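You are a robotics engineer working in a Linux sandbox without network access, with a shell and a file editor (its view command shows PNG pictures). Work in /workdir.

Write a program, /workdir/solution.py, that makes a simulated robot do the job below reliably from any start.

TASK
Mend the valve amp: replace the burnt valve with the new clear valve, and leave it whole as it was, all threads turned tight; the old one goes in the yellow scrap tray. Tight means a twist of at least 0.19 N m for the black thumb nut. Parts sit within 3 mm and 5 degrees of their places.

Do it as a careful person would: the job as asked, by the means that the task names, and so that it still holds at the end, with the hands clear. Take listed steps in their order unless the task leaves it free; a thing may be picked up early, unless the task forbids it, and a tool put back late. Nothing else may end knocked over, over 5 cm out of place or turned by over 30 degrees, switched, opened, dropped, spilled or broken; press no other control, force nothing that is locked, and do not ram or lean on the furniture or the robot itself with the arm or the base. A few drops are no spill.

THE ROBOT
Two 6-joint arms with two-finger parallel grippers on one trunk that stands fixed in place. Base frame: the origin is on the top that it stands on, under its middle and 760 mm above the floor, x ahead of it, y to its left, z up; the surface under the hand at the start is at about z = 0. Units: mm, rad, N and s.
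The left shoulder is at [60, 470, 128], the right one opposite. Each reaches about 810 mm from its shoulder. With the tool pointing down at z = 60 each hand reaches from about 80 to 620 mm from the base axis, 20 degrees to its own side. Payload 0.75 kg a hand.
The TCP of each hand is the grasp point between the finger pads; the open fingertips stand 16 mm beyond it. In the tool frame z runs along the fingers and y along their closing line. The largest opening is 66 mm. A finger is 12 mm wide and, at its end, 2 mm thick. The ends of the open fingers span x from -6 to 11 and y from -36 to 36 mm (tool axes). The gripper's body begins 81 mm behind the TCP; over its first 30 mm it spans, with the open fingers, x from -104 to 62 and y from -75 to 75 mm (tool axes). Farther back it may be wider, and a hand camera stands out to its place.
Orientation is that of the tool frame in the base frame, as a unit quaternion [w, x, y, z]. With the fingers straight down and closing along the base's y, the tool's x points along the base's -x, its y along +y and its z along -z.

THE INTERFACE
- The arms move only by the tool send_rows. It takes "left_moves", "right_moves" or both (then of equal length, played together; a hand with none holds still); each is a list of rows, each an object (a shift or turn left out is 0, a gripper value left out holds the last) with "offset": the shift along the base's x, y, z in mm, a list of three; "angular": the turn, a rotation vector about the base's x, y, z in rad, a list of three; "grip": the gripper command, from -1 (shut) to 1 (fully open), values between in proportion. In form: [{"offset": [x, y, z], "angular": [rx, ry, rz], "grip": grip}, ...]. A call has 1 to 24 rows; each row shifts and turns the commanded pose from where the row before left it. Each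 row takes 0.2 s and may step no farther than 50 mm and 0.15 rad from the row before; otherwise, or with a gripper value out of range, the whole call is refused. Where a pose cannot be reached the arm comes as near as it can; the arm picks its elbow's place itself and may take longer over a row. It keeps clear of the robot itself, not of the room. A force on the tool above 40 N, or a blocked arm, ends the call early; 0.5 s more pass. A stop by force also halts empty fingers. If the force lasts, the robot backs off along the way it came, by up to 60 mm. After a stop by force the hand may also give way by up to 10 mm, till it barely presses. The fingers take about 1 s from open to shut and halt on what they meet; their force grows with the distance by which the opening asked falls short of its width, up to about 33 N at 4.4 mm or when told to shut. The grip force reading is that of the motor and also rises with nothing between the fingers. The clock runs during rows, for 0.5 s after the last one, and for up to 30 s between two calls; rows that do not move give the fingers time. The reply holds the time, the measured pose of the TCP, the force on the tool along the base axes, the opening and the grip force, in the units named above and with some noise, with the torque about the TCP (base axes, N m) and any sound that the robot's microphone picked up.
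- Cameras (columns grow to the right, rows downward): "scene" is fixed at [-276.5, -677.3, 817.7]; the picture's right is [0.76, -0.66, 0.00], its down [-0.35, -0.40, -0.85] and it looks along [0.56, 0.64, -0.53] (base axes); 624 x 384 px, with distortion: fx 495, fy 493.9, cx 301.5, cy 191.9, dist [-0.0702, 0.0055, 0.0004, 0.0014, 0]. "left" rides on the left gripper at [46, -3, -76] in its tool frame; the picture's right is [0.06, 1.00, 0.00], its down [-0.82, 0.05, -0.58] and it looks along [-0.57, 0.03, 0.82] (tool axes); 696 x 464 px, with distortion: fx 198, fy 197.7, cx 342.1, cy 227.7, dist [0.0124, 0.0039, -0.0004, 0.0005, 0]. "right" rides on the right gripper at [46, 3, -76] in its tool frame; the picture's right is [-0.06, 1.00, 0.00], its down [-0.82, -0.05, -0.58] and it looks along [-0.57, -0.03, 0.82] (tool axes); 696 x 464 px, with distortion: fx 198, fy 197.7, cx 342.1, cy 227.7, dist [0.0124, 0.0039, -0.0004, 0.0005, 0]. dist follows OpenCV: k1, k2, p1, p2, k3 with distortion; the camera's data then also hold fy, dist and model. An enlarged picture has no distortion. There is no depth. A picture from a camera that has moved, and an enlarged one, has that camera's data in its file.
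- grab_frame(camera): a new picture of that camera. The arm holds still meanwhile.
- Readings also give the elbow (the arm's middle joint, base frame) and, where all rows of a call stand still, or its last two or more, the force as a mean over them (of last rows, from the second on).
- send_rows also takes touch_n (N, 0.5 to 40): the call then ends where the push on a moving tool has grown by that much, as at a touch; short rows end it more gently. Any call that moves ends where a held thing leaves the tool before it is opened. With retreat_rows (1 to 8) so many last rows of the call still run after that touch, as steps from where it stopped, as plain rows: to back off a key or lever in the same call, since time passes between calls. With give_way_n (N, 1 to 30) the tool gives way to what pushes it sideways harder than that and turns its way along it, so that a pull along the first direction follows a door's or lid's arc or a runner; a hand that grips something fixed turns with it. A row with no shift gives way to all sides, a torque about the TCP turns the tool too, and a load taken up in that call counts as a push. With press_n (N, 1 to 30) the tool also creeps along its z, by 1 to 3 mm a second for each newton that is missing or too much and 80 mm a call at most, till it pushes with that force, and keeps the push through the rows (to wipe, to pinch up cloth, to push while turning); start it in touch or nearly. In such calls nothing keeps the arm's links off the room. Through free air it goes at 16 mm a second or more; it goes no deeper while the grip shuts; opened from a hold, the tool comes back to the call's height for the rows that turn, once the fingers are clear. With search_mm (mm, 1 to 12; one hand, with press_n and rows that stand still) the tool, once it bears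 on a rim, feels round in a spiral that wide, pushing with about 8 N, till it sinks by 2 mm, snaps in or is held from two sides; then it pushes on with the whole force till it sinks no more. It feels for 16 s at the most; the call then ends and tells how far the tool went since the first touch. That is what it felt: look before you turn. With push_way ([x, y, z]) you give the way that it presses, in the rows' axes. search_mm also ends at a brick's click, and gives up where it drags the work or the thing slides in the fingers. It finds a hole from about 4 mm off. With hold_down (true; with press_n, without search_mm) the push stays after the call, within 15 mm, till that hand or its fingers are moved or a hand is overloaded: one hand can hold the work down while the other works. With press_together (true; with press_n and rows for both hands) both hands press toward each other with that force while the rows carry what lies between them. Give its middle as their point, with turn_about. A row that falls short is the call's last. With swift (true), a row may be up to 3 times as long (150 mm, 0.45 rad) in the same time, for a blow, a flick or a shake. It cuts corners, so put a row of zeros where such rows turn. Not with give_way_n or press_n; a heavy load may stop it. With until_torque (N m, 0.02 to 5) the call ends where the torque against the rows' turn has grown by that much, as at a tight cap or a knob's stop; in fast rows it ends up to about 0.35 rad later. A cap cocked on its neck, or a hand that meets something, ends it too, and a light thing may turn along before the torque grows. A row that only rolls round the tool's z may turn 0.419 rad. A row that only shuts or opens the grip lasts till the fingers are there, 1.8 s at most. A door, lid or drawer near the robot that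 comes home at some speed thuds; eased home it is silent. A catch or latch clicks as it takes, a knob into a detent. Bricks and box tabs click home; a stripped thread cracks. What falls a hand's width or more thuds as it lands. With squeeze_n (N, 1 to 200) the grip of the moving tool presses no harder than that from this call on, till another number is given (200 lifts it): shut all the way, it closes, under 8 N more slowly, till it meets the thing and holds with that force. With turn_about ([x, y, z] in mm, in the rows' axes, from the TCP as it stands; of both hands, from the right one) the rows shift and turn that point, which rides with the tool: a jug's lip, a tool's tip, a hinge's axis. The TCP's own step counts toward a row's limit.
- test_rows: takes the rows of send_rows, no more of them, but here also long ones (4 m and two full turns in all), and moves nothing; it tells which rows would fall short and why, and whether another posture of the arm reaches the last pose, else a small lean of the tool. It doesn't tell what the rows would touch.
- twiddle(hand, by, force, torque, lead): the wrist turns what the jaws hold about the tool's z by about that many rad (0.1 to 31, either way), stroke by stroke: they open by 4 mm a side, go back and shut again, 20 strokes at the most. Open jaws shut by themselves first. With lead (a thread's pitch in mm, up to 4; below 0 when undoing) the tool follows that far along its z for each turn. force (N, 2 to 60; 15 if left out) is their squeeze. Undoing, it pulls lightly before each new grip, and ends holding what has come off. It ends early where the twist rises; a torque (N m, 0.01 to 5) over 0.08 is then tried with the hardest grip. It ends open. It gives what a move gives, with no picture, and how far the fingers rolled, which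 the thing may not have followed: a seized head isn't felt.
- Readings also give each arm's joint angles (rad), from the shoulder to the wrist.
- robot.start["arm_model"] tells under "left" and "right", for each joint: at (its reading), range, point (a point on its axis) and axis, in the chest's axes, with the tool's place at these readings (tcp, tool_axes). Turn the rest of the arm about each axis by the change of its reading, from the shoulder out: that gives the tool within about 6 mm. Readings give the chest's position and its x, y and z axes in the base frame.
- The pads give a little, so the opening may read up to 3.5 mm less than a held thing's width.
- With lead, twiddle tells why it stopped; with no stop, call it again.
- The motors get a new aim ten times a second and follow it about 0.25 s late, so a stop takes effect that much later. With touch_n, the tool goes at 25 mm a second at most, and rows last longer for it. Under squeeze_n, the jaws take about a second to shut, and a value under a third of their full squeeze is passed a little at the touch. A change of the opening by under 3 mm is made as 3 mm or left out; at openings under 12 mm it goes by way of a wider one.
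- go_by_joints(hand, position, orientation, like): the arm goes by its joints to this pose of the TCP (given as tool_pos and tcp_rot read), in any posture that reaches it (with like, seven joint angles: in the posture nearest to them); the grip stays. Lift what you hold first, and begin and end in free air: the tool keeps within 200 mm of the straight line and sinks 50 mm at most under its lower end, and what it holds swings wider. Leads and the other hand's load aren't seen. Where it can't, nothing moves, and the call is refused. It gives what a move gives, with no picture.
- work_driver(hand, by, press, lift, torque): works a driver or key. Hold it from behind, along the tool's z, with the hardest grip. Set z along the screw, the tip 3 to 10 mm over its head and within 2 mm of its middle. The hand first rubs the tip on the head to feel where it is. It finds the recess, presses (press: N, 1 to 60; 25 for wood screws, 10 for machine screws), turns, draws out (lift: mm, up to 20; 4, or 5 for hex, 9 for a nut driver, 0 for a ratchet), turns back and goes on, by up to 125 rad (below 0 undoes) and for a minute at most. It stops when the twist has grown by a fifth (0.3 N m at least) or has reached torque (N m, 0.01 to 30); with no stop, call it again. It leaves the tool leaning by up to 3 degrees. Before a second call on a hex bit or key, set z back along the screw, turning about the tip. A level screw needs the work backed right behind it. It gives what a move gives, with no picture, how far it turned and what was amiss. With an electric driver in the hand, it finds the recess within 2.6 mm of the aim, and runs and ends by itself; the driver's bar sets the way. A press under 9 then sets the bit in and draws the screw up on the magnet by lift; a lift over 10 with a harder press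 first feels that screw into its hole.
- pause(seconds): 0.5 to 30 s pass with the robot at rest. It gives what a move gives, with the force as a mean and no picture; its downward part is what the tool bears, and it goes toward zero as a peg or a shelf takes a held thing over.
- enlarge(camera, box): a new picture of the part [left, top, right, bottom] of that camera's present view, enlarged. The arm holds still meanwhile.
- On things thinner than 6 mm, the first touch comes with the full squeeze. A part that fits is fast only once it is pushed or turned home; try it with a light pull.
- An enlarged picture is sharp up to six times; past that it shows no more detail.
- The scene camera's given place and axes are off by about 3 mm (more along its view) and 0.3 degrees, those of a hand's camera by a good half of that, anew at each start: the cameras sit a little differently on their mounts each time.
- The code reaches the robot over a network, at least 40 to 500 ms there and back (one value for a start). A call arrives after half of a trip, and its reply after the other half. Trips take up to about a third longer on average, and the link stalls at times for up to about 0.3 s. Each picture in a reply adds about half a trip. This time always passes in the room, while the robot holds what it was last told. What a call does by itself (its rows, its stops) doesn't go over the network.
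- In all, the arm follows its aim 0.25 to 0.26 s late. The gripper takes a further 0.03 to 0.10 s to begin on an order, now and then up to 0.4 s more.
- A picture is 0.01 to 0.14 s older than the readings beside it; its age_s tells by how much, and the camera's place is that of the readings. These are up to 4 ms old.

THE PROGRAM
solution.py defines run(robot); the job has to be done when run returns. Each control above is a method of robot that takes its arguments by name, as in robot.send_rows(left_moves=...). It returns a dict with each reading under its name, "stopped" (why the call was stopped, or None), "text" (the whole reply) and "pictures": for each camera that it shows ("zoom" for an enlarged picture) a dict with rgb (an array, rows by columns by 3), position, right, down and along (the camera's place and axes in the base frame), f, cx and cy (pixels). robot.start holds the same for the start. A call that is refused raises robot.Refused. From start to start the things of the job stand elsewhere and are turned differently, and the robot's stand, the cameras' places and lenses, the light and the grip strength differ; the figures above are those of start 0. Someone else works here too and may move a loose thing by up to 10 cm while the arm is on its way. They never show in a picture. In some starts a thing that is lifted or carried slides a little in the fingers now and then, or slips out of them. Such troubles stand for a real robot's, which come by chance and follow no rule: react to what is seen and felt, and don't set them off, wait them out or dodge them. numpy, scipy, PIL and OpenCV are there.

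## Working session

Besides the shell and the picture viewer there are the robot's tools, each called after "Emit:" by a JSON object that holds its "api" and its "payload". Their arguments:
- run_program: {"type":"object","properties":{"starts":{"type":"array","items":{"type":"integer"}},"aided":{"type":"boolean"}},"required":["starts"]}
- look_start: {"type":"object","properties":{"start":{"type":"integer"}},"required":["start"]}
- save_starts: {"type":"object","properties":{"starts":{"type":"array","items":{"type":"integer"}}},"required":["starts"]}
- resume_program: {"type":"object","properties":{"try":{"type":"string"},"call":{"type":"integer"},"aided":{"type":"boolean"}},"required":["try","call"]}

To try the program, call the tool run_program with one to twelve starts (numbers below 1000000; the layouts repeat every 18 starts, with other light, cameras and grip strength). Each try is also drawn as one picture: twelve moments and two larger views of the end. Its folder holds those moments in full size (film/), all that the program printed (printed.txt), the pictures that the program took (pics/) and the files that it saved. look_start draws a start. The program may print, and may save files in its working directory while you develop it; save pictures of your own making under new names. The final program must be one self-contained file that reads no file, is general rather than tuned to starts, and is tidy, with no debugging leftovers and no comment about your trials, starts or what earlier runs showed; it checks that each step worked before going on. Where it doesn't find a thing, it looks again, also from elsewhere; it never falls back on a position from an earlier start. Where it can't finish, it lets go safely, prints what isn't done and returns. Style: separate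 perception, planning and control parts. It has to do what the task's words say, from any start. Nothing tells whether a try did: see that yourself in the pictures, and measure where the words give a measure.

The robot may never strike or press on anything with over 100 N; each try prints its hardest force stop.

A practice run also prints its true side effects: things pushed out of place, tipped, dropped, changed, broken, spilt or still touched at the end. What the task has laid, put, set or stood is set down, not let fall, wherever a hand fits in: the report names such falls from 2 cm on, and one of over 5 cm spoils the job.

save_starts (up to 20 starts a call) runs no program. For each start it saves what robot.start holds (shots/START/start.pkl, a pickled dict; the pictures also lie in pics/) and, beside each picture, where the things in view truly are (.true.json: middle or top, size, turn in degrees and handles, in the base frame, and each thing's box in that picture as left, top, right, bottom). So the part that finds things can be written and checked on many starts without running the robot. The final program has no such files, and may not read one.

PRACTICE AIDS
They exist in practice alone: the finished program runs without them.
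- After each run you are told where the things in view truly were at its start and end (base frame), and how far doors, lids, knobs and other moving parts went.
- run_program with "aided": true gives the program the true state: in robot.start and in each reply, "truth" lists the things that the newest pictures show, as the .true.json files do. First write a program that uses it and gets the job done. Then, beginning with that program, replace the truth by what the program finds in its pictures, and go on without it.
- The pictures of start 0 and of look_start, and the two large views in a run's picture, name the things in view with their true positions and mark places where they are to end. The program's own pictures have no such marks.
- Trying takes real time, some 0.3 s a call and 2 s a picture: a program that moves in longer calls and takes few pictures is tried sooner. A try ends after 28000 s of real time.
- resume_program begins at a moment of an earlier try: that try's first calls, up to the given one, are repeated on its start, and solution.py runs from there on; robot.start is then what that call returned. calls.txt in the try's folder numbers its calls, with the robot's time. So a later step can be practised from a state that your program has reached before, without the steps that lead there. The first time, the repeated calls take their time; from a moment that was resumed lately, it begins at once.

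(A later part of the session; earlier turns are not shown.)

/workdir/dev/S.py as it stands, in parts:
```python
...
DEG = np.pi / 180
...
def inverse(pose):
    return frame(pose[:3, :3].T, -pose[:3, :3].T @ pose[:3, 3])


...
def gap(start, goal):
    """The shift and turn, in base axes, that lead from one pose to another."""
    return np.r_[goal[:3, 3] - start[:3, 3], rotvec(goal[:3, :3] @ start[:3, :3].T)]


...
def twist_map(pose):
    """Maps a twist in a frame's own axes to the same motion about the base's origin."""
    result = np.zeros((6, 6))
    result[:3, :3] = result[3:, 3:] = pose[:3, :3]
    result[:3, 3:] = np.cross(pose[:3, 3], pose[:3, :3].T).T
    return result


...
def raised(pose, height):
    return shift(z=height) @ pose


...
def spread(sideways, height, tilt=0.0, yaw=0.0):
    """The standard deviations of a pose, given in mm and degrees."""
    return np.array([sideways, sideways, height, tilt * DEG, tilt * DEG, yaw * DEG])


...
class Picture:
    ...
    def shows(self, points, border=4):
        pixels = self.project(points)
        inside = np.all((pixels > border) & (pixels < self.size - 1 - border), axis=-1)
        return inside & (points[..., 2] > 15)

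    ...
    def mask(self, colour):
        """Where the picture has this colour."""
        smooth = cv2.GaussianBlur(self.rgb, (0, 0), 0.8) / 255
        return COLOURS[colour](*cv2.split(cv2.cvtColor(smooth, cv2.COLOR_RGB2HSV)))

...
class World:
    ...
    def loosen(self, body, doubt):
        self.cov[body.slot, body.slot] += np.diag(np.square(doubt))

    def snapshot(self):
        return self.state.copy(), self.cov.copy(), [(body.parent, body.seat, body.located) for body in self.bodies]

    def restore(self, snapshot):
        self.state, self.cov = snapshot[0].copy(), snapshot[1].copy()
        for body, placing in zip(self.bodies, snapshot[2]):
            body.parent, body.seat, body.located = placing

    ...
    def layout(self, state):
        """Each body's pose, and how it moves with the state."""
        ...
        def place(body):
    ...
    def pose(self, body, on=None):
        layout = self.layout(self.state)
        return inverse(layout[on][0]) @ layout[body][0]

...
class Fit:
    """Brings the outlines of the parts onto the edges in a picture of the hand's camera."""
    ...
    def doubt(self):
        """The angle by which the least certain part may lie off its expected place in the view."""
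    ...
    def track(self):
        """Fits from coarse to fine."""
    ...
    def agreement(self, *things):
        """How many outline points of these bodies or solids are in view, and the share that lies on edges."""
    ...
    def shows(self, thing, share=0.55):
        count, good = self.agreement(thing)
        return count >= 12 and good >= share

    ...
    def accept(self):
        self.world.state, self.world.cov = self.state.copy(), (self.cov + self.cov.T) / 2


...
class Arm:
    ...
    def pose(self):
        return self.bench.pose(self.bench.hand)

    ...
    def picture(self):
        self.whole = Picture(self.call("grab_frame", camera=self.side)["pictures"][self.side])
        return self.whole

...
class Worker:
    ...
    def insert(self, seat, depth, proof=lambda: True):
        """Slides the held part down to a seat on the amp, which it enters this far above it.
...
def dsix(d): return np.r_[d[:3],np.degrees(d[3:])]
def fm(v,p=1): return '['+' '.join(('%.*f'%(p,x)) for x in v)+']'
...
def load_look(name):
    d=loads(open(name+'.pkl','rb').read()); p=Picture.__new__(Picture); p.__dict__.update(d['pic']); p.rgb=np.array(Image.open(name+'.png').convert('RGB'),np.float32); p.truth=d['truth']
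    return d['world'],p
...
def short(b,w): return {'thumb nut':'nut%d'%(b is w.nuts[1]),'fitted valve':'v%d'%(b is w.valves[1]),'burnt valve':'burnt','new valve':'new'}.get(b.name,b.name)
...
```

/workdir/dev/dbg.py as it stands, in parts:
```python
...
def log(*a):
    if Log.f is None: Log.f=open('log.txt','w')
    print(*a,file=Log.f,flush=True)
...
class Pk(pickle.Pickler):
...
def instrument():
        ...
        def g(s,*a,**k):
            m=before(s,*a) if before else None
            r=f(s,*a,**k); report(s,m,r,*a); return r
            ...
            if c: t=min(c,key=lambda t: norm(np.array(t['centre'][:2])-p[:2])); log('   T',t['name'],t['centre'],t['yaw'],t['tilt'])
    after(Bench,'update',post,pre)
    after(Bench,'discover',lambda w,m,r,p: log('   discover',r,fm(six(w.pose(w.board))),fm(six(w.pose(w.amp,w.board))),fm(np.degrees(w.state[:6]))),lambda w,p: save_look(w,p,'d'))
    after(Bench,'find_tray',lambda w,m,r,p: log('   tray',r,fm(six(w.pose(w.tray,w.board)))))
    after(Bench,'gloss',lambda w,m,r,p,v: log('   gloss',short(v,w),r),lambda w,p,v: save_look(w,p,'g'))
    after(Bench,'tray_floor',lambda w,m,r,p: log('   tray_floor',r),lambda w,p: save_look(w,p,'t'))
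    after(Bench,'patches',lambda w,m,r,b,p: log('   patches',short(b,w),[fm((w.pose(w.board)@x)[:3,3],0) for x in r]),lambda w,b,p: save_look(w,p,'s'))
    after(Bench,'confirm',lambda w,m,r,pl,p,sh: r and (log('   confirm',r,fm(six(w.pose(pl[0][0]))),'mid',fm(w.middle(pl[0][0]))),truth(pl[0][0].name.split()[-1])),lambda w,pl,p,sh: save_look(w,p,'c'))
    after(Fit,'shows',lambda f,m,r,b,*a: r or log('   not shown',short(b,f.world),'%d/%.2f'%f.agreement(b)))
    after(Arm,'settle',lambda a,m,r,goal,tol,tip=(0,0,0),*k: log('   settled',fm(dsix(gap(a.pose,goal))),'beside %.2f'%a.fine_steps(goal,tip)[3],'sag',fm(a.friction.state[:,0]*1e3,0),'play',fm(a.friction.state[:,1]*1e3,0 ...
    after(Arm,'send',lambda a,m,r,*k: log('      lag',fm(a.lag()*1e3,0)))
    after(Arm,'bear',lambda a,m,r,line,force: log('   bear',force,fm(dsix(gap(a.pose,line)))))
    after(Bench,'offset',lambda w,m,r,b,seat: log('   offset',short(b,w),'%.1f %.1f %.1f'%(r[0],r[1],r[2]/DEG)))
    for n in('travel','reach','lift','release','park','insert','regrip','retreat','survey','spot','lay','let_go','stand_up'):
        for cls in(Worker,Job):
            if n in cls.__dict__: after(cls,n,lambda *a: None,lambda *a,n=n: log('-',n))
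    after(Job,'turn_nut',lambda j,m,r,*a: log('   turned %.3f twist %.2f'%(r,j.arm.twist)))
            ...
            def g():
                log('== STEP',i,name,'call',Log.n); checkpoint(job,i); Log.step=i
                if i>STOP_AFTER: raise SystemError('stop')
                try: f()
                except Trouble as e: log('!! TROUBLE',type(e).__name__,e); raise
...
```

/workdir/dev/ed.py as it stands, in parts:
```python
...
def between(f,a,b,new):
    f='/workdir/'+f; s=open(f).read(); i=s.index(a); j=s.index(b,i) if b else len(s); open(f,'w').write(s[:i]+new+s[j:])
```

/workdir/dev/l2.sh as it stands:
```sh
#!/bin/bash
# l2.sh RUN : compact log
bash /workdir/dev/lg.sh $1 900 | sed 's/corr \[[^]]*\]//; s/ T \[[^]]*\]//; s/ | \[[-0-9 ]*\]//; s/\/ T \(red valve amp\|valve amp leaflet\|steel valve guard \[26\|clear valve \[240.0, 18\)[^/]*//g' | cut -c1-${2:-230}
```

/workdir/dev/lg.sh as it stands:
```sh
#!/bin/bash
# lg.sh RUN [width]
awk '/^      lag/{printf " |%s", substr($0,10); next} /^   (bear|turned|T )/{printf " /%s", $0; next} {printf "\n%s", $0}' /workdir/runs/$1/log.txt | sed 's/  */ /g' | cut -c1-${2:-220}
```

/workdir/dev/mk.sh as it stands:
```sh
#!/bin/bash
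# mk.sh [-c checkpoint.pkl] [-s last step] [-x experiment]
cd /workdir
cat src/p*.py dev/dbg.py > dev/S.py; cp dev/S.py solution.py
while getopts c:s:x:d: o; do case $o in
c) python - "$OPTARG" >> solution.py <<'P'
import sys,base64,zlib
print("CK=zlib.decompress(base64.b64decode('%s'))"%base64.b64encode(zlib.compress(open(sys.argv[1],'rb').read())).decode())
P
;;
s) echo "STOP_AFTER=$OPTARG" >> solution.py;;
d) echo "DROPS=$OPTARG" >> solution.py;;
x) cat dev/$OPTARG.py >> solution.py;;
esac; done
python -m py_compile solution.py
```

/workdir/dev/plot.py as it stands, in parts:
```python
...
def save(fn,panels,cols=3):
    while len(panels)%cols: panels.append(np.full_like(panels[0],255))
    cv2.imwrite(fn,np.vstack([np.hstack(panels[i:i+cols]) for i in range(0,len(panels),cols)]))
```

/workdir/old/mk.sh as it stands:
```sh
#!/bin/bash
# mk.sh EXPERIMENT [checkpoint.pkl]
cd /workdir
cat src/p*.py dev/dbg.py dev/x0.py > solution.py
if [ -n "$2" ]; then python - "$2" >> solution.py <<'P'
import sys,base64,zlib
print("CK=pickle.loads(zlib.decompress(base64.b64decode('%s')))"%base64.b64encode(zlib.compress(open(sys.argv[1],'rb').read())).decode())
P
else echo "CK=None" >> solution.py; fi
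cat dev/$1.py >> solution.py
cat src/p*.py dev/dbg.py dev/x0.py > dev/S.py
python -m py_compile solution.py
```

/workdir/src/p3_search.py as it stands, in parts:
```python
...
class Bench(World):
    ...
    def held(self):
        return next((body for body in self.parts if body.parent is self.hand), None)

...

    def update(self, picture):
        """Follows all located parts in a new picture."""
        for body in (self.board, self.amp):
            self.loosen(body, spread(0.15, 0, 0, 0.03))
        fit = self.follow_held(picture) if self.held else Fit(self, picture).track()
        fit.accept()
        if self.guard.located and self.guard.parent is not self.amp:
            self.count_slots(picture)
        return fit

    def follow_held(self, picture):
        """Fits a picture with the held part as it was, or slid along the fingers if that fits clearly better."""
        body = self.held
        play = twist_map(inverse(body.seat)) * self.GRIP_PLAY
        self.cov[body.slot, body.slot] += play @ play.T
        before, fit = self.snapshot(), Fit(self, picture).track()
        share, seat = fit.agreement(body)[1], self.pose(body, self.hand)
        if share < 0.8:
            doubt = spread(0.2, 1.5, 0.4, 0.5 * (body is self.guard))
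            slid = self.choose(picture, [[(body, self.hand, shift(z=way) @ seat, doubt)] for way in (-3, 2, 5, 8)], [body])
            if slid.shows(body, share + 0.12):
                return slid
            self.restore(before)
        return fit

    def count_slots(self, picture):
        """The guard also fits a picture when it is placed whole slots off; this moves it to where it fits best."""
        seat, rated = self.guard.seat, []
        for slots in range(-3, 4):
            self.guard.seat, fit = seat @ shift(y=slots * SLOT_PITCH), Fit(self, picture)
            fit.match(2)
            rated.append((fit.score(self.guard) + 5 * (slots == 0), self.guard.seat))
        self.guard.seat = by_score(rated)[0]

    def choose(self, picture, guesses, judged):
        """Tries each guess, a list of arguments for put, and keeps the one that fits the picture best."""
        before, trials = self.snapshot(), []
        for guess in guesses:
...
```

```bash
cd /workdir && bash dev/l2.sh 039_start112 220 | sed -n '122,250p' | grep -v "not shown" | cut -c1-200; echo; bash dev/l2.sh 039_start113 250 | sed -n '103,123p'
```

```text
== STEP 1 take off the first thumb nut call 80
- spot
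#81 look board:71/1.00 amp:95/0.86 guard:208/0.98 nut1:33/0.52 new:14/0.64 | hand [-17.4 4.3 318.7 -0.3 -0.2 0.5] 
 patches nut0 ['[180 269 20]', '[267 121 161]', '[237 39 161]', '[272 206 161]']
- travel
#87 6r [-0.6 -121.4 -39.7] -0.00 t 147.3 p [246.9 28.3 287.1] J6 1.133 F [-1.5 4.0 -2.0] op 65.4 0.1
- spot
#88 look board:108/0.95 amp:110/0.81 guard:224/0.98 nut1:34/0.68 new:19/0.42 | hand [-16.6 -118.2 276.1 0.1 -4.8 -0.2] 
 patches nut0 ['[214 256 161]', '[267 61 161]', '[267 136 161]', '[250 -35 24]']
- travel
#94 5r [-68.7 6.3 8.3] -0.00 t 154.1 p [178.9 30.0 290.1] J6 1.267 F [2.7 -8.1 3.6] op 65.4 0.0
- spot
#95 look board:84/0.93 amp:74/0.61 guard:88/0.88 v0:9/0.67 v1:8/0.75 new:20/0.70 | hand [-84.2 -116.4 279.1 0.2 -0.1 -0.4] 
 patches nut0 ['[266 96 161]', '[266 63 161]', '[257 -28 20]', '[252 -32 24]']
- travel
#101 7r [94.7 120.7 -3.8] 0.01 t 161.1 p [270.9 150.6 290.9] J6 0.956 F [2.2 -4.7 3.0] op 65.4 0.2
- spot
#102 look board:83/0.99 amp:107/0.82 guard:216/0.97 nut1:35/0.60 new:18/0.83 | hand [7.2 3.8 280.4 -0.5 0.0 0.1] 
 patches nut0 ['[175 267 20]', '[250 -34 24]', '[242 -83 20]', '[269 179 161]']
- travel
#108 6r [-5.3 -127.4 -5.5] -0.00 t 167.8 p [266.4 26.4 285.2] J6 1.115 F [-0.7 1.8 -0.3] op 65.4 0.0
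- spot
#109 look board:44/0.89 amp:85/0.93 guard:231/0.97 nut1:34/0.71 new:11/0.64 | hand [2.9 -120.4 274.3 0.2 -14.9 -0.3] 
 patches nut0 ['[266 59 161]', '[266 134 161]', '[222 24 20]', '[250 -34 24]']
- travel
#115 7r [-85.6 131.3 3.5] 0.00 t 174.8 p [179.3 153.5 291.1] J6 1.168 F [1.8 -4.6 1.7] op 65.4 0.1
- spot
#116 look board:73/0.97 amp:64/0.75 guard:194/0.95 nut1:12/0.50 v0:9/0.78 v1:9/0.56 new:19/0.58 | hand [-83.3 6.6 280.8 -0.1 -0.1 -0.6] 
 patches nut0 ['[201 41 161]', '[250 -37 24]', '[254 -30 20]', '[266 124 161]']
- travel
#122 8r [166.3 -8.9 -4.4] -0.00 t 182.3 p [345.2 148.5 285.9] J6 0.817 F [-3.7 4.1 -3.2] op 65.4 0.1
- spot
#123 look board:49/0.92 amp:82/0.74 guard:45/0.96 | hand [81.1 1.3 275.1 -0.0 0.1 0.2] 
 patches nut0 ['[250 -34 24]', '[229 412 20]', '[266 39 161]', '[340 177 70]']
 confirm True [227.7 417.9 12.7 -0.4 -0.5 -0.1] mid [227.7 417.9 12.7] / T black thumb nut [240.0, 242.0, 158.0] -90.0 0 / T black thumb nut [229.0, 419.0, 17.0] -85.0 0
 offset nut0 360.7 -140.4 0.6
- reach
- travel
#127 16r [-118.3 268.1 -230.0] -0.25 t 189.5 p [227.1 417.4 65.4] J6 -0.009 F [0.2 -1.8 2.1] op 65.4 0.0
#128 1r [0.0 0.0 0.0] 0.00 g40 t 191.3 p [226.8 417.7 63.1] J6 -0.007 F [0.2 -0.9 1.3] op 40.2 0.2
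#129 look board:76/0.97 nut0:57/0.04 | hand [-37.0 268.4 52.2 -0.5 -0.3 -15.3] 
#130 look nut0:157/0.01 | hand [-37.1 268.3 52.1 -0.5 -0.3 -15.3] 
!! TROUBLE Trouble the thumb nut is not where it should be
- retreat
#131 1r [0.0 0.0 0.0] 0.00 g56 t 193.6 p [226.7 417.4 63.1] J6 -0.014 F [1.7 -1.5 0.5] op 56.2 0.1
#132 14r [0.0 0.0 139.7] 0.00 t 197.2 p [225.4 418.3 197.9] J6 0.005 F [0.5 -0.2 -2.9] op 56.2 0.0
#133 go_by_joints t 198.2 p [224.7 418.6 197.5] J6 0.005 F [0.4 0.1 1.4] op 56.2 0.2 
- survey
#134 1r [0.0 0.0 0.0] 0.00 g66 t 199.3 p [225.1 418.5 196.8] J6 0.005 F [-0.2 -0.3 2.0] op 65.9 0.1
- travel
#135 2r [3.6 -0.6 11.9] 0.01 t 200.5 p [226.5 419.0 202.7] J6 0.014 F [0.7 0.5 -3.2] op 65.9 0.0
#136 3r [0.0 0.0 0.0] 1.00 t 201.9 p [226.3 419.1 203.7] J6 1.002 F [-0.8 1.1 -2.1] op 65.9 0.0
#137 12r [15.7 -270.8 122.4] -0.75 t 205.1 p [246.7 148.7 324.9] J6 1.023 F [-1.6 4.3 -3.8] op 65.9 0.1
 discover True [261.5 150.3 12.6 0.1 0.0 -0.2] [-0.1 -0.1 -0.0 0.0 0.0 0.0] [0.3 0.1 -0.6 -0.6 1.5 1.6]
== STEP 1 take off the first thumb nut call 138
- spot
#139 look board:72/0.99 amp:94/0.88 guard:208/0.99 nut1:34/0.50 new:14/0.57 | hand [-16.8 2.1 314.8 0.3 0.2 0.6] 
 patches nut0 ['[265 122 162]', '[191 343 21]', '[235 39 162]', '[249 -33 24]']
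 confirm True [189.9 343.0 12.9 -0.2 -0.4 -0.7] mid [189.9 343.0 12.9] / T black thumb nut [240.0, 242.0, 158.0] -90.0 0 / T black thumb nut [194.0, 344.0, 17.0] -82.0 0
 offset nut0 289.6 -140.9 0.4
- reach
- travel
#143 14r [-50.6 196.3 -268.6] 0.02 t 213.1 p [192.5 342.9 64.1] J6 0.737 F [0.6 -0.2 1.2] op 65.9 0.0
#144 1r [0.0 0.0 0.0] 0.00 g40 t 215.4 p [192.7 342.8 62.2] J6 0.737 F [-0.2 -1.1 1.0] op 39.4 0.1
#145 look board:75/1.00 nut0:56/0.95 | hand [-69.9 194.5 51.4 -0.1 -0.7 -0.3] 
#146 look board:22/1.00 nut0:160/0.87 | hand [-70.0 194.4 51.5 -0.1 -0.7 -0.3] 
#147 2r [-1.1 -0.9 -17.5] 0.01 t 217.5 p [191.7 342.9 45.7] J6 0.737 F [0.4 -1.9 1.5] op 39.4 0.1
#148 3r [-1.0 -1.1 -16.0] -0.02 t 218.9 p [192.2 343.3 28.9] J6 0.738 F [0.6 0.7 1.7] op 39.4 0.1
#149 look board:66/0.97 nut0:74/0.93 | hand [-70.7 194.5 17.8 0.4 0.4 0.1] 
#150 2r [4.2 -3.0 7.9] 0.01 t 220.5 p [191.9 343.2 32.5] J6 0.740 F [0.1 0.1 -2.4] op 39.4 0.0
#151 2r [-0.4 0.0 -4.8] -0.00 t 221.7 p [192.3 342.8 29.8] J6 0.740 F [-1.5 2.5 0.0] op 39.4 0.0
 settled [-0.1 -0.1 0.3 -0.1 -0.0 0.0] beside 0.22 sag [1 -9 -12 2 -2 -2] play [5 6 10 1 1 5]
#152 1r [0.0 0.0 0.0] 0.00 g0 squeeze_n=22 t 223.2 p [192.8 342.3 29.5] J6 0.740 F [-0.1 1.7 1.0] op 23.8 19.3
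- lift
#153 4r [3.9 -3.7 14.6] 0.00 t 224.8 p [196.0 339.8 41.2] J6 0.744 F [0.1 0.1 -3.5] op 23.8 19.6
#154 2r [2.6 -2.0 22.2] 0.00 t 226.0 p [197.8 336.2 62.7] J6 0.738 F [-0.6 0.2 -1.1] op 23.8 19.7
#155 look board:66/1.00 nut0:46/0.91 | hand [-65.0 187.7 51.8 -0.8 -0.7 0.3]  | held [-65.5 187.4 32.9 -0.8 -0.6 0.3] grip [0.6 -0.0 18.9 0.0 -0.1 -0.0] / T black thumb nut [199.0, 338.0, 51.0] -82.0 
- park
- travel
#156 13r [37.3 86.6 -4.4] -0.27 t 229.9 p [238.5 419.5 65.9] J6 -0.033 F [1.0 -1.0 2.4] op 23.8 19.7
#157 look board:57/1.00 amp:9/1.00 nut0:46/0.91 | hand [-25.4 269.8 54.3 -0.1 0.2 -15.4]  | held [-26.0 269.9 35.2 -0.2 0.1 -15.4] grip [0.6 -0.0 19.1 0.0 0.0 -0.0] / T black thumb nut [239.0, 421.0, 
#158 4r [-0.1 -1.4 -29.0] 0.01 t 231.9 p [239.4 419.1 36.2] J6 -0.012 F [0.9 0.6 2.2] op 23.8 19.7
#159 4r [0.0 1.9 -7.6] 0.00 t 233.5 p [239.2 418.9 29.6] J6 -0.017 F [-1.4 0.4 8.5] op 23.8 19.4
- release
#160 2r [3.3 -2.5 3.9] 0.00 t 234.6 p [239.4 418.8 29.5] J6 -0.016 F [-0.9 0.7 6.9] op 23.8 18.8 / bear 0 [-0.2 0.1 0.1 -0.0 0.0 -0.1]
#161 1r [0.0 0.0 0.0] 0.00 g40 t 236.2 p [239.3 418.4 29.5] J6 -0.012 F [-1.2 -0.5 0.4] op 39.8 0.0
#162 5r [2.5 -1.5 36.8] 0.00 t 237.9 p [239.9 417.5 62.2] J6 -0.012 F [-0.1 -0.8 -2.4] op 39.8 0.0
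#163 look board:71/1.00 amp:8/1.00 nut0:56/0.80 | hand [-24.4 268.1 51.4 -0.4 -0.3 -14.6] 
#164 look nut0:159/0.91 | hand [-24.6 268.1 51.3 -0.5 -0.3 -14.6] 
== STEP 2 take off the second thumb nut call 164
 offset nut1 0.1 -0.0 0.0
- reach
- travel
#165 12r [-6.5 -180.0 140.3] -0.54 t 242.1 p [236.7 239.6 203.3] J6 0.098 F [-1.4 4.1 -1.9] op 39.8 0.0

#69 3r [0.2 -0.5 15.7] -0.01 t 109.0 p [235.9 56.9 188.5] J6 2.843 F [-0.9 -0.1 -3.3] op 22.4 18.7
- lift
#70 4r [-0.0 0.7 10.5] 0.01 t 110.5 p [236.5 57.9 199.1] J6 2.843 F [0.3 0.4 -2.8] op 22.4 18.6
#71 2r [1.2 -0.3 9.1] -0.00 t 111.5 p [236.6 58.1 218.7] J6 2.843 F [-2.6 5.2 -2.4] op 22.4 18.5
 not shown nut0 43/0.79
#72 look board:67/0.87 amp:80/0.71 guard:148/0.98 nut0:44/0.80 nut1:27/0.56 new:26/0.65 | hand [-24.0 -90.5 202.8 -0.0 -0.7 99.2]  | held [-23.8 -90.7 183.2 -0.2 -0.3 0.6] grip [-0.1 0.1 19.6 0.1 -0.4 98.6] / T black thumb nut [241.0, 59.0, 201.0] 29
- park
- travel
#73 2r [-1.0 2.6 2.2] -0.00 t 113.3 p [236.7 58.0 218.7] J6 2.843 F [1.8 -2.5 0.1] op 22.4 18.8
#74 8r [0.0 0.0 0.0] -2.99 t 115.6 p [236.3 58.1 218.7] J6 -0.148 F [-1.0 -0.4 -0.6] op 22.4 18.9
#75 18r [1.5 356.0 -161.5] 0.94 t 120.1 p [236.9 414.0 69.6] J6 -0.169 F [0.5 -0.1 1.5] op 22.4 18.7
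#76 look board:64/0.17 nut0:43/0.93 | hand [-29.3 271.5 59.1 -0.7 -0.1 -21.3]  | held [-29.4 271.4 39.5 0.0 -0.3 -119.9] grip [-0.1 0.1 19.6 0.2 -0.4 98.6] / T black thumb nut [237.0, 418.0, 55.0] -92.0 1
#77 5r [-5.6 -2.3 -33.2] -0.00 t 122.0 p [232.3 413.6 36.8] J6 -0.152 F [0.7 0.5 2.1] op 22.4 19.2
#78 5r [-0.2 -0.6 -8.1] 0.00 t 123.6 p [233.2 412.8 31.1] J6 -0.150 F [-4.3 1.8 19.3] op 22.4 18.1
- release
#79 2r [6.6 -0.7 7.4] -0.00 t 124.7 p [234.4 412.4 31.5] J6 -0.145 F [2.5 0.3 -1.7] op 22.4 18.5 / bear 0 [-1.2 0.5 -0.4 0.1 0.4 0.0]
#80 1r [0.0 0.0 0.0] 0.00 g40 t 125.7 p [234.5 411.3 31.9] J6 -0.148 F [-1.1 0.6 1.1] op 40.6 0.0
#81 5r [4.3 -3.2 39.8] 0.00 t 127.3 p [236.8 409.8 68.4] J6 -0.141 F [-0.7 1.1 -2.3] op 40.6 0.1
#82 look board:73/0.81 nut0:55/0.36 | hand [-26.2 265.1 55.8 -1.1 -1.6 -21.0] 
#83 look board:9/0.00 nut0:153/0.24 | hand [-26.3 265.2 55.8 -1.1 -1.6 -21.0] 
 not shown nut0 153/0.24
```

```bash
cd /workdir && cat dev/v.py dev/shares.py; python dev/v.py /tmp/a.png 1 039_start113/L076 039_start113/L082 033_start14/L005; ls runs/033_start14 | head -20
```

```text
import sys; sys.path.insert(0,'dev'); from S import *
# v.py OUT scale names...
ims=[]
for n in sys.argv[3:]:
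    w,p=load_look('runs/'+n)
    if n.endswith('d'):
        w.discover(p); print(w.find_tray(p)); w.tray.located=True; f=Fit(w,p).track()
    else: f=w.update(p)
    print(n,' '.join('%s:%d/%.2f'%(short(b,w),*f.agreement(b)) for b in w.parts))
    ims.append(draw(f,None,float(sys.argv[2])))
H=max(i.shape[0] for i in ims); W=max(i.shape[1] for i in ims)
ims=[np.pad(i,((0,H-i.shape[0]),(0,W-i.shape[1]),(0,0))) for i in ims]
if len(ims)%2 and len(ims)>1: ims.append(0*ims[0])
Image.fromarray(np.vstack([np.hstack(ims[i:i+2]) for i in range(0,len(ims),2)])).save(sys.argv[1])
import re,glob,sys,numpy as np,collections
D=collections.defaultdict(list)
for f in sorted(sum((glob.glob('runs/%s*/log.txt'%p) for p in sys.argv[1:]),[])):
    step=-1
    for l in open(f):
        m=re.match(r'== STEP (\d+)',l)
        if m: step=int(m[1])
        m=re.search(r'^#(\d+) look (.*?)\|',l)
        if m:
            for n,c,s in re.findall(r'(\w+):(\d+)/([\d.]+)',m[2]):
                if int(c)>=25: D[n].append((float(s),int(c),f[5:-8],step,int(m[1])))
for n,v in D.items(): print(n,len(v),np.percentile([x[0] for x in v],[1,5,50]),sorted(v)[:7])
039_start113/L076 board:64/0.17 amp:0/0.00 guard:0/0.00 tray:0/0.00 nut0:43/0.93 nut1:0/0.00 v0:0/0.00 v1:0/0.00 new:0/0.00
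039_start113/L082 board:73/0.81 amp:0/0.00 guard:0/0.00 tray:0/0.00 nut0:55/0.36 nut1:0/0.00 v0:0/0.00 v1:0/0.00 new:0/0.00
033_start14/L005 board:88/0.27 amp:68/0.24 guard:212/0.21 nut0:32/0.09 nut1:34/0.24 v0:1/0.00 v1:1/0.00 new:15/0.20
L004d.pkl
L004d.png
L005.pkl
L005.png
L008.pkl
L008.png
L009.pkl
L009.png
L012.pkl
L012.png
L020.pkl
L020.png
L028.pkl
L028.png
L036.pkl
L036.png
L042.pkl
L042.png
L050.pkl
L050.png
```

View /tmp/a.png

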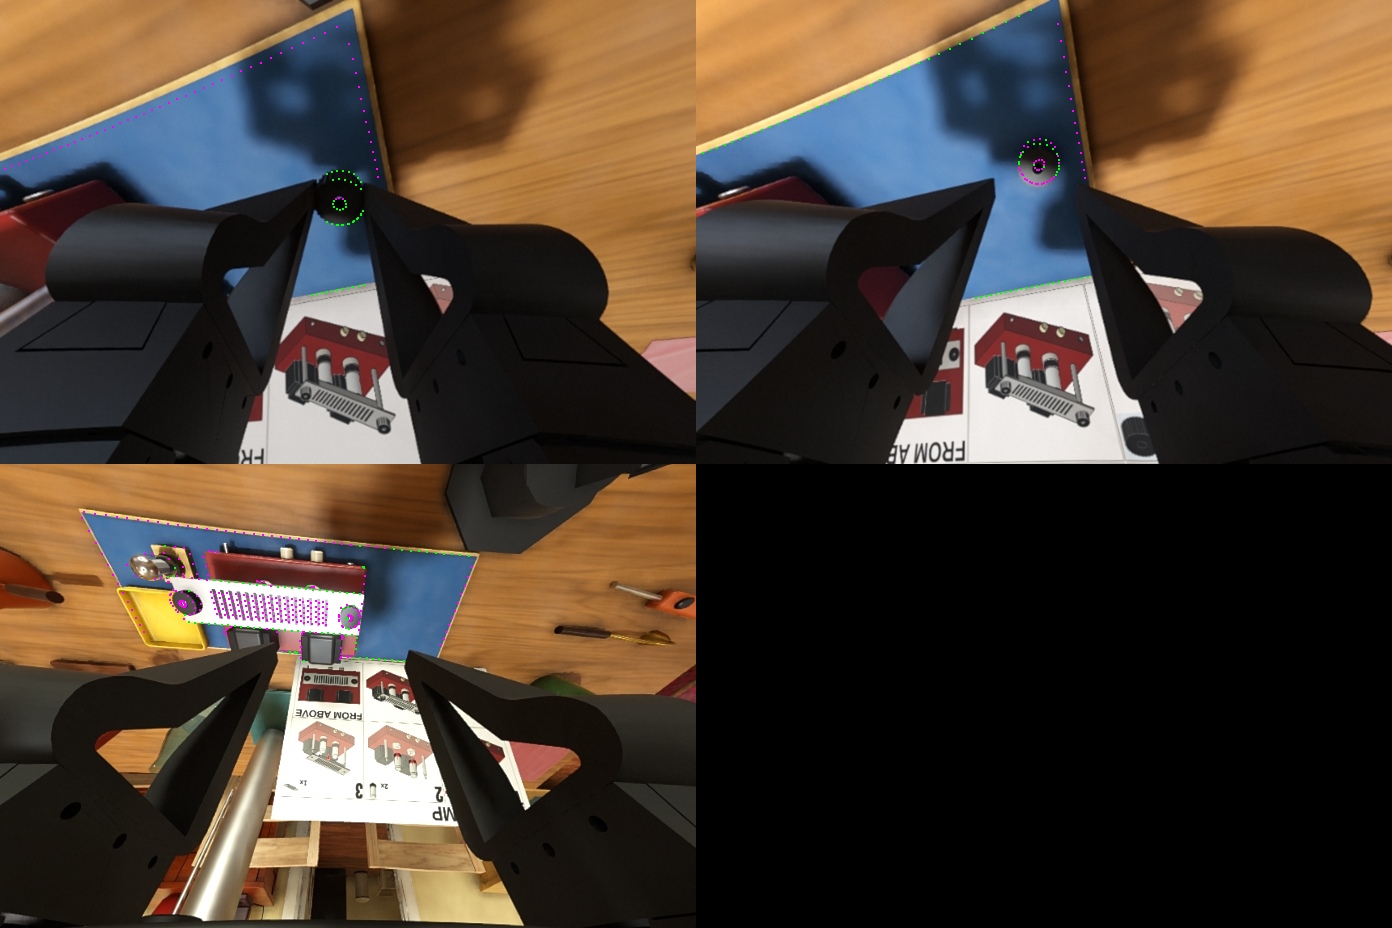

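```bash
cd /workdir && python dev/shares.py 033 036 039 | cut -c1-700; cat > dev/t16.py <<'E'
import sys; sys.path.insert(0,'dev'); from S import *
for n in sys.argv[1:]:
    for k,d in ((0,None),(0,7*DEG),(2,7*DEG),(4,7*DEG)):
        w,p=load_look('runs/'+n); h0=w.pose(w.hand,w.amp)
        w.loosen(w.hand,k*w.HAND_ERROR); f=Fit(w,p); d0=f.doubt()
        if d: f.doubt=lambda: d
        t=time.time(); f.track(); f.accept()
        print(n,k,'doubt %.1f'%(d0/DEG),'%.2fs'%(time.time()-t),' '.join('%s:%d/%.2f'%(short(b,w),*f.agreement(b)) for b in w.parts if f.agreement(b)[0]),fm(dsix(gap(h0,w.pose(w.hand,w.amp)))),fm(np.degrees(w.state[:6])))
E
python dev/t16.py 039_start113/L076 039_start113/L082 033_start14/L005 039_start112/L145
```

```text
board 1447 [0.46  0.663 0.96 ] [(0.17, 64, '039_start113', 1, 76), (0.27, 88, '033_start14', 0, 5), (0.28, 39, '036_start104', 3, 171), (0.31, 35, '033_start14', 8, 281), (0.32, 38, '036_start107', 3, 173), (0.34, 29, '036_start103', 3, 171), (0.36, 42, '033_start14', 3, 171)]
amp 1540 [0.6339 0.71   0.85  ] [(0.24, 68, '033_start14', 0, 5), (0.51, 156, '039_start111', 7, 244), (0.53, 32, '039_start114', 10, 452), (0.56, 64, '036_start102', 2, 101), (0.56, 104, '039_start110', 1, 77), (0.58, 139, '036_start107', 7, 239), (0.59, 133, '039_start115', 7, 217)]
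guard 1284 [0.8283 0.88   0.97  ] [(0.21, 212, '033_start14', 0, 5), (0.62, 96, '036_start103', 10, 508), (0.69, 26, '039_start114', 10, 475), (0.7, 92, '033_start14', 10, 515), (0.77, 117, '039_start112', 10, 554), (0.78, 88, '033_start17', 10, 477), (0.79, 29, '036_start103', 10, 431)]
nut0 878 [0.5477 0.6885 0.88  ] [(0.01, 157, '039_start112', 1, 130), (0.04, 57, '039_start112', 1, 129), (0.06, 33, '033_start14', 0, 5), (0.24, 153, '039_start113', 1, 83), (0.36, 55, '039_start113', 1, 82), (0.53, 32, '036_start104', 0, 5), (0.53, 34, '039_start110', 0, 5)]
nut1 774 [0.5146 0.61   0.88  ] [(0.02, 153, '039_start114', 10, 422), (0.04, 54, '039_start114', 10, 421), (0.24, 34, '033_start14', 0, 5), (0.48, 33, '036_start102', 0, 5), (0.48, 33, '036_start104', 0, 5), (0.5, 34, '036_start105', 0, 5), (0.5, 34, '039_start112', 1, 139)]
new 402 [0.52   0.5705 0.71  ] [(0.08, 171, '036_start102', 7, 259), (0.1, 51, '036_start102', 7, 258), (0.29, 45, '036_start102', 7, 305), (0.44, 145, '036_start102', 7, 306), (0.52, 25, '033_start10', 1, 71), (0.52, 25, '036_start101', 1, 73), (0.52, 58, '036_start102', 7, 233)]
v0 19 [0.5818 0.589  0.67  ] [(0.58, 45, '036_start105', 4, 169), (0.59, 39, '039_start109', 4, 181), (0.6, 47, '036_start108', 4, 176), (0.63, 46, '039_start111', 4, 188), (0.64, 39, '036_start102', 4, 178), (0.65, 43, '036_start106', 4, 168), (0.66, 41, '039_start110', 4, 184)]
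v1 206 [0.611 0.68  0.85 ] [(0.41, 29, '036_start102', 7, 305), (0.44, 27, '036_start102', 7, 275), (0.61, 72, '036_start107', 5, 193), (0.63, 59, '036_start107', 5, 209), (0.66, 41, '036_start103', 4, 183), (0.66, 44, '036_start101', 4, 182), (0.67, 46, '036_start105', 4, 169)]
burnt 114 [0.6013 0.65   0.785 ] [(0.56, 52, '036_start101', 6, 209), (0.6, 48, '036_start101', 6, 207), (0.61, 46, '036_start103', 6, 209), (0.62, 52, '039_start102', 6, 208), (0.64, 53, '039_start112', 6, 285), (0.65, 46, '036_start105', 6, 196), (0.65, 55, '033_start10', 5, 187)]
039_start113/L076 0 doubt 3.0 0.07s board:64/0.17 nut0:43/0.93 [5.6 1.6 2.1 -0.1 -0.2 0.1] [0.7 1.3 -1.0 -3.4 1.0 2.0]
039_start113/L076 0 doubt 3.0 0.07s board:62/0.79 nut0:43/0.93 [8.7 -1.0 -0.1 -0.2 -0.2 0.2] [0.7 0.7 -0.4 -3.3 1.1 2.7]
039_start113/L076 2 doubt 3.8 0.07s board:63/1.00 nut0:43/0.95 [8.0 -2.6 -0.8 -0.5 -0.6 0.2] [0.7 0.5 -0.2 -3.3 1.0 2.6]
039_start113/L076 4 doubt 5.6 0.07s board:63/1.00 nut0:43/0.95 [7.6 -2.8 -1.3 -0.4 -0.9 0.2] [0.7 0.6 -0.2 -3.4 0.9 2.3]
039_start113/L082 0 doubt 2.7 0.06s board:73/0.81 nut0:55/0.35 [3.1 -1.9 -2.0 -0.2 -0.2 0.3] [0.7 0.8 -0.5 -3.3 1.0 2.7]
039_start113/L082 0 doubt 2.7 0.07s board:73/0.81 nut0:56/0.41 [3.1 -1.9 -2.0 -0.2 -0.2 0.3] [0.7 0.8 -0.5 -3.3 1.1 2.7]
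039_start113/L082 2 doubt 3.2 0.07s board:74/1.00 nut0:56/0.23 [2.6 -3.8 -2.6 -0.4 -0.4 0.3] [0.7 0.7 -0.4 -3.3 1.0 2.6]
039_start113/L082 4 doubt 5.2 0.07s board:74/1.00 nut0:56/0.27 [2.0 -3.8 -3.5 -0.4 -0.9 0.3] [0.7 0.9 -0.6 -3.3 1.0 2.4]
033_start14/L005 0 doubt 1.2 0.08s board:89/0.24 amp:68/0.24 guard:212/0.21 nut0:32/0.19 nut1:34/0.12 v0:1/0.00 v1:1/0.00 new:15/0.20 [0.3 0.3 -0.0 -0.0 0.1 -0.0] [2.5 -0.6 0.6 -0.0 -1.2 0.5]
033_start14/L005 0 doubt 1.2 0.11s board:89/0.33 amp:68/0.22 guard:212/0.22 nut0:33/0.12 nut1:34/0.18 v0:1/0.00 v1:1/0.00 new:15/0.20 [0.2 0.3 -0.0 -0.0 0.0 -0.0] [2.7 -0.5 0.6 -0.1 -1.2 0.3]
033_start14/L005 2 doubt 2.0 0.11s board:88/0.91 amp:68/0.79 guard:212/0.99 nut0:33/0.58 nut1:34/0.47 v0:1/0.00 v1:1/0.00 new:15/0.60 [-0.1 -1.4 0.2 -0.2 0.2 -0.1] [0.2 -0.1 0.1 -0.1 -1.3 -0.6]
033_start14/L005 4 doubt 4.0 0.11s board:88/0.91 amp:68/0.81 guard:212/0.99 nut0:33/0.61 nut1:34/0.47 v0:1/0.00 v1:1/0.00 new:15/0.60 [-0.0 -1.5 0.2 -0.1 0.2 -0.1] [0.2 -0.1 0.1 -0.1 -1.3 -0.6]
039_start112/L145 0 doubt 1.8 0.06s board:75/1.00 amp:5/0.20 nut0:56/0.95 [0.6 0.6 -0.0 0.1 0.0 -0.1] [1.1 0.1 -0.5 -0.6 1.5 1.6]
039_start112/L145 0 doubt 1.8 0.07s board:75/1.00 amp:5/0.20 nut0:56/0.95 [0.6 0.6 -0.0 0.1 0.0 -0.1] [1.1 0.1 -0.5 -0.6 1.5 1.6]
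039_start112/L145 2 doubt 3.1 0.07s board:75/1.00 amp:5/0.20 nut0:56/0.93 [0.6 0.7 -0.2 0.1 -0.0 -0.1] [1.1 0.1 -0.5 -0.6 1.5 1.6]
039_start112/L145 4 doubt 5.6 0.08s board:75/1.00 amp:5/0.20 nut0:56/0.93 [0.6 0.9 -0.4 0.1 -0.1 -0.1] [1.1 0.1 -0.5 -0.6 1.5 1.6]
```

```bash
cd /workdir && cp -r src bak/src_v3 && python - <<'E'
import sys; sys.path.insert(0,'dev'); from ed import *
between('src/p3_search.py','    def update(self, picture):','    def count_slots','''    def update(self, picture):
        """Follows all located parts in a new picture."""
        for body in (self.board, self.amp):
            self.loosen(body, spread(0.15, 0, 0, 0.03))
        if self.held:
            play = twist_map(inverse(self.held.seat)) * self.GRIP_PLAY
            self.cov[self.held.slot, self.held.slot] += play @ play.T
        fit = self.check_slide(self.check_hand(Fit(self, picture).track()))
        fit.accept()
        if self.guard.located and self.guard.parent is not self.amp:
            self.count_slots(picture)
        return fit

    def check_hand(self, fit):
        """The fit, or a clearly better one that has the hand farther off its expected place."""
        before, (count, share) = self.snapshot(), fit.agreement(self.board, self.amp)
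        if count > 40 and share < 0.75:
            self.loosen(self.hand, 5 * self.HAND_ERROR)
            freer = Fit(self, fit.picture).track()
            if freer.agreement(self.board, self.amp)[1] > max(share + 0.15, 0.7):
                return freer
            self.restore(before)
        return fit

    def check_slide(self, fit):
        """The fit, or a clearly better one that has the held part slid along the fingers."""
        before, body = self.snapshot(), self.held
        if body and not fit.shows(body, 0.8):
            seat, doubt = self.pose(body, self.hand), spread(0.2, 1.5, 0.4, 0.5 * (body is self.guard))
            guesses = [[(body, self.hand, raised(seat, way), doubt)] for way in (-3, 2, 5, 8)]
            share, slid = fit.agreement(body)[1], self.choose(fit.picture, guesses, [body])
            if slid.shows(body, share + 0.12):
                return slid
            self.restore(before)
        return fit

''')
sub('dev/dbg.py',"r or log('   not shown'","r or a[:1]==(0.8,) or log('   not shown'")
E
bash dev/mk.sh; cat > dev/t16.py <<'E'
import sys,glob,re; sys.path.insert(0,'dev'); from S import *
n_all=n_tr=0
for f in sorted(sum((glob.glob('runs/%s*/L???.pkl'%p) for p in sys.argv[1:]),[])):
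    n=f[:-4]; m=re.search(r'#%d look (.*?)\|'%int(n[-3:]),open(n[:-4]+'log.txt').read())
    if not m: continue
    v=[(int(c),float(s)) for b,c,s in re.findall(r'(\w+):(\d+)/([\d.]+)',m[1]) if b in('board','amp')]
    c=sum(x[0] for x in v); n_all+=1
    if c<35 or sum(x[0]*x[1] for x in v)/c>0.77: continue
    n_tr+=1
    w,p=load_look(n); h0=w.pose(w.hand,w.amp)
    f=Fit(w,p).track(); a=f.agreement(w.board,w.amp); h1=inverse(w.layout(f.state)[w.amp][0])@w.layout(f.state)[w.hand][0]; g=w.check_hand(f)
    if g is not f or a[1]<0.55:
        g.accept(); print(n,'%d/%.2f'%a,'->',g is not f,'%d/%.2f'%g.agreement(w.board,w.amp),fm(dsix(gap(h0,h1))),fm(dsix(gap(h0,w.pose(w.hand,w.amp)))),w.held and w.held.name)
print(n_all,n_tr)
E
python dev/t16.py 033 036 039
```

```text
runs/033_start10/L086 171/0.63 -> True 168/0.82 [-0.3 0.2 0.3 0.1 0.1 0.0] [-0.6 -0.0 0.8 0.4 -0.0 0.0] None
runs/033_start10/L205 48/0.52 -> False 48/0.52 [0.3 -0.1 -0.1 -0.1 -0.2 0.1] [0.3 -0.1 -0.1 -0.1 -0.2 0.1] burnt valve
runs/033_start10/L412 157/0.65 -> True 155/0.83 [-0.2 0.2 -0.1 0.0 0.1 -0.1] [-0.4 -0.2 1.1 0.6 -0.1 -0.3] thumb nut
runs/033_start14/L005 157/0.24 -> True 156/0.87 [0.3 0.3 -0.0 -0.0 0.1 -0.0] [-0.0 -1.5 0.2 -0.1 0.2 -0.1] None
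runs/033_start14/L171 72/0.53 -> True 65/0.82 [0.1 -0.0 0.1 -0.1 -0.2 0.2] [-0.1 -1.5 2.0 0.2 0.0 1.2] guard
runs/033_start14/L211 49/0.53 -> False 49/0.53 [0.3 0.2 -0.2 0.2 -0.2 -0.0] [0.3 0.2 -0.2 0.2 -0.2 -0.0] burnt valve
runs/033_start14/L219 35/0.54 -> False 35/0.54 [0.1 0.0 -0.1 0.0 -0.1 0.0] [0.1 0.0 -0.1 0.0 -0.1 0.0] None
runs/033_start14/L281 70/0.56 -> True 65/0.77 [-0.0 -0.0 -0.2 0.1 0.1 0.2] [-1.3 -1.4 -0.6 0.2 -0.1 1.2] guard
runs/033_start17/L198 51/0.53 -> False 51/0.53 [0.1 0.2 -0.2 0.1 -0.1 0.0] [0.1 0.2 -0.2 0.1 -0.1 0.0] burnt valve
runs/036_start101/L207 48/0.46 -> False 48/0.46 [-0.1 0.1 -0.1 0.1 0.0 0.0] [-0.1 0.1 -0.1 0.1 0.0 0.0] burnt valve
runs/036_start102/L082 172/0.58 -> True 172/0.83 [-0.3 0.1 0.2 0.1 0.1 0.1] [-0.5 -0.1 0.6 0.4 0.0 0.1] None
runs/036_start102/L208 48/0.52 -> False 48/0.52 [0.3 0.4 -0.2 0.2 -0.2 0.0] [0.3 0.4 -0.2 0.2 -0.2 0.0] burnt valve
runs/036_start103/L171 63/0.60 -> True 70/0.80 [0.1 -0.1 -0.2 -0.1 -0.0 0.1] [0.5 -0.6 -0.7 -0.1 -0.2 0.6] guard
runs/036_start104/L073 64/0.36 -> True 62/1.00 [2.1 -2.0 -1.2 -0.3 -0.1 0.2] [5.5 -2.2 -2.6 -0.3 0.2 0.3] thumb nut
runs/036_start104/L171 67/0.57 -> True 68/0.76 [0.1 0.0 -0.1 -0.0 -0.2 0.2] [0.1 -0.8 -0.8 -0.1 -0.4 0.8] guard
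runs/036_start104/L284 64/0.64 -> True 64/0.86 [0.5 0.1 0.1 0.0 -0.2 0.1] [1.6 -0.9 -0.3 0.2 -0.1 0.7] guard
runs/036_start106/L197 45/0.40 -> False 45/0.40 [0.2 0.1 -0.0 0.1 -0.1 0.0] [0.2 0.1 -0.0 0.1 -0.1 0.0] burnt valve
runs/036_start106/L415 156/0.67 -> True 154/0.82 [-0.3 0.3 -0.1 0.0 0.0 -0.1] [-0.6 -0.1 0.9 0.5 -0.1 -0.3] thumb nut
runs/036_start106/L418 150/0.66 -> True 155/0.83 [-0.3 0.3 -0.0 0.0 0.0 -0.1] [-0.6 0.7 0.6 0.3 -0.2 -0.4] thumb nut
runs/036_start107/L089 169/0.65 -> True 166/0.86 [-0.4 0.2 0.3 0.1 0.1 0.0] [-0.6 -0.1 0.6 0.3 -0.0 -0.0] None
runs/036_start107/L173 69/0.51 -> True 72/0.74 [-0.1 0.3 0.2 0.1 0.0 0.2] [-0.1 -0.2 0.5 0.1 -0.2 0.7] guard
runs/036_start107/L211 51/0.49 -> False 51/0.49 [0.2 -0.1 -0.1 0.1 -0.1 0.0] [0.2 -0.1 -0.1 0.1 -0.1 0.0] burnt valve
runs/036_start107/L463 161/0.70 -> True 157/0.85 [0.1 -0.4 -0.2 0.2 0.1 -0.1] [0.0 -0.8 0.6 0.6 0.1 -0.1] thumb nut
runs/036_start108/L086 168/0.61 -> True 167/0.83 [-0.3 0.1 0.2 0.1 0.0 0.0] [-0.6 -0.2 0.6 0.4 -0.0 0.0] None
runs/039_start102/L206 45/0.40 -> False 45/0.40 [0.1 0.4 -0.1 0.3 -0.1 -0.1] [0.1 0.4 -0.1 0.3 -0.1 -0.1] burnt valve
runs/039_start109/L205 47/0.40 -> False 47/0.40 [0.0 0.3 -0.1 0.3 -0.0 -0.1] [0.0 0.3 -0.1 0.3 -0.0 -0.1] burnt valve
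runs/039_start109/L529 85/0.48 -> False 85/0.48 [-0.0 -0.2 -0.1 0.0 0.0 0.0] [-0.0 -0.2 -0.1 0.0 0.0 0.0] None
runs/039_start110/L092 176/0.56 -> True 173/0.79 [-0.3 0.0 0.0 0.1 0.1 0.2] [-0.5 -0.2 0.6 0.5 0.1 0.4] None
runs/039_start110/L209 45/0.51 -> False 45/0.51 [-0.1 0.3 -0.2 0.2 0.0 -0.0] [-0.1 0.3 -0.2 0.2 0.0 -0.0] burnt valve
runs/039_start110/L278 64/0.73 -> True 62/0.89 [0.1 0.0 -0.1 -0.0 -0.0 0.0] [1.3 -0.6 -0.8 -0.3 0.1 0.8] guard
runs/039_start111/L091 165/0.66 -> True 160/0.82 [-0.3 -0.0 0.0 0.1 0.1 0.0] [-0.6 -0.2 0.7 0.4 -0.0 0.0] None
runs/039_start111/L213 43/0.49 -> False 43/0.49 [0.1 0.1 -0.1 0.0 -0.1 0.1] [0.1 0.1 -0.1 0.0 -0.1 0.1] burnt valve
runs/039_start111/L244 169/0.54 -> False 169/0.54 [-0.1 0.0 0.0 0.1 0.0 -0.1] [-0.1 0.0 0.0 0.1 0.0 -0.1] new valve
runs/039_start112/L283 46/0.50 -> False 46/0.50 [0.0 -0.0 0.0 -0.1 0.1 0.1] [0.0 -0.0 0.0 -0.1 0.1 0.1] burnt valve
runs/039_start113/L076 64/0.17 -> True 63/1.00 [5.6 1.6 2.1 -0.1 -0.2 0.1] [7.4 -2.8 -1.6 -0.3 -1.0 0.2] thumb nut
runs/039_start113/L242 46/0.52 -> False 46/0.52 [0.3 0.2 -0.3 0.1 -0.2 0.0] [0.3 0.2 -0.3 0.1 -0.2 0.0] burnt valve
runs/039_start113/L585 109/0.48 -> True 112/0.78 [-0.1 -0.1 -0.1 -0.0 0.0 0.0] [0.1 -0.1 -0.4 -0.2 0.1 0.3] None
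runs/039_start114/L211 43/0.37 -> False 43/0.37 [0.2 0.2 -0.1 0.1 -0.1 -0.0] [0.2 0.2 -0.1 0.1 -0.1 -0.0] burnt valve
runs/039_start115/L076 170/0.64 -> True 168/0.83 [-0.2 0.0 0.1 0.1 0.1 0.0] [-0.5 -0.2 0.6 0.4 0.0 -0.0] None
runs/039_start115/L191 49/0.39 -> False 49/0.39 [0.1 0.1 -0.1 0.1 -0.1 0.1] [0.1 0.1 -0.1 0.1 -0.1 0.1] burnt valve
1967 271
```

```bash
cd /workdir && python - <<'E'
import sys; sys.path.insert(0,'dev'); from ed import *
sub('src/p3_search.py','if count > 40 and share < 0.75:','if count > 40 and share < 0.6:')
sub('src/p3_search.py','[1] > max(share + 0.15, 0.7):','[1] > 0.75:')
E
bash dev/mk.sh; cat > dev/t17.py <<'E'
import sys; sys.path.insert(0,'dev'); from S import *
ims=[]
for n in sys.argv[1:]:
    w,p=load_look('runs/'+n); im=p.rgb.astype(np.uint8); m=p.mask('dark'); j=im.copy(); j[m]=(255,0,255); ims.append(np.hstack([im,j])[:300])
Image.fromarray(np.vstack(ims)).save('/tmp/a.png')
E
ls runs/039_start112 | grep s.png | tr '\n' ' '; ls runs/038_start105 | grep s.png | tr '\n' ' '; python dev/t17.py 039_start112/L082s 039_start112/L103s $(ls runs/038_start105/*s.png | head -2 | sed 's/runs\///; s/.png//')
```

```text
L082s.png L089s.png L096s.png L103s.png L110s.png L117s.png L124s.png L140s.png L233s.png L240s.png L247s.png L254s.png L261s.png L268s.png L275s.png L282s.png L289s.png L296s.png L303s.png L310s.png L317s.png 
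```

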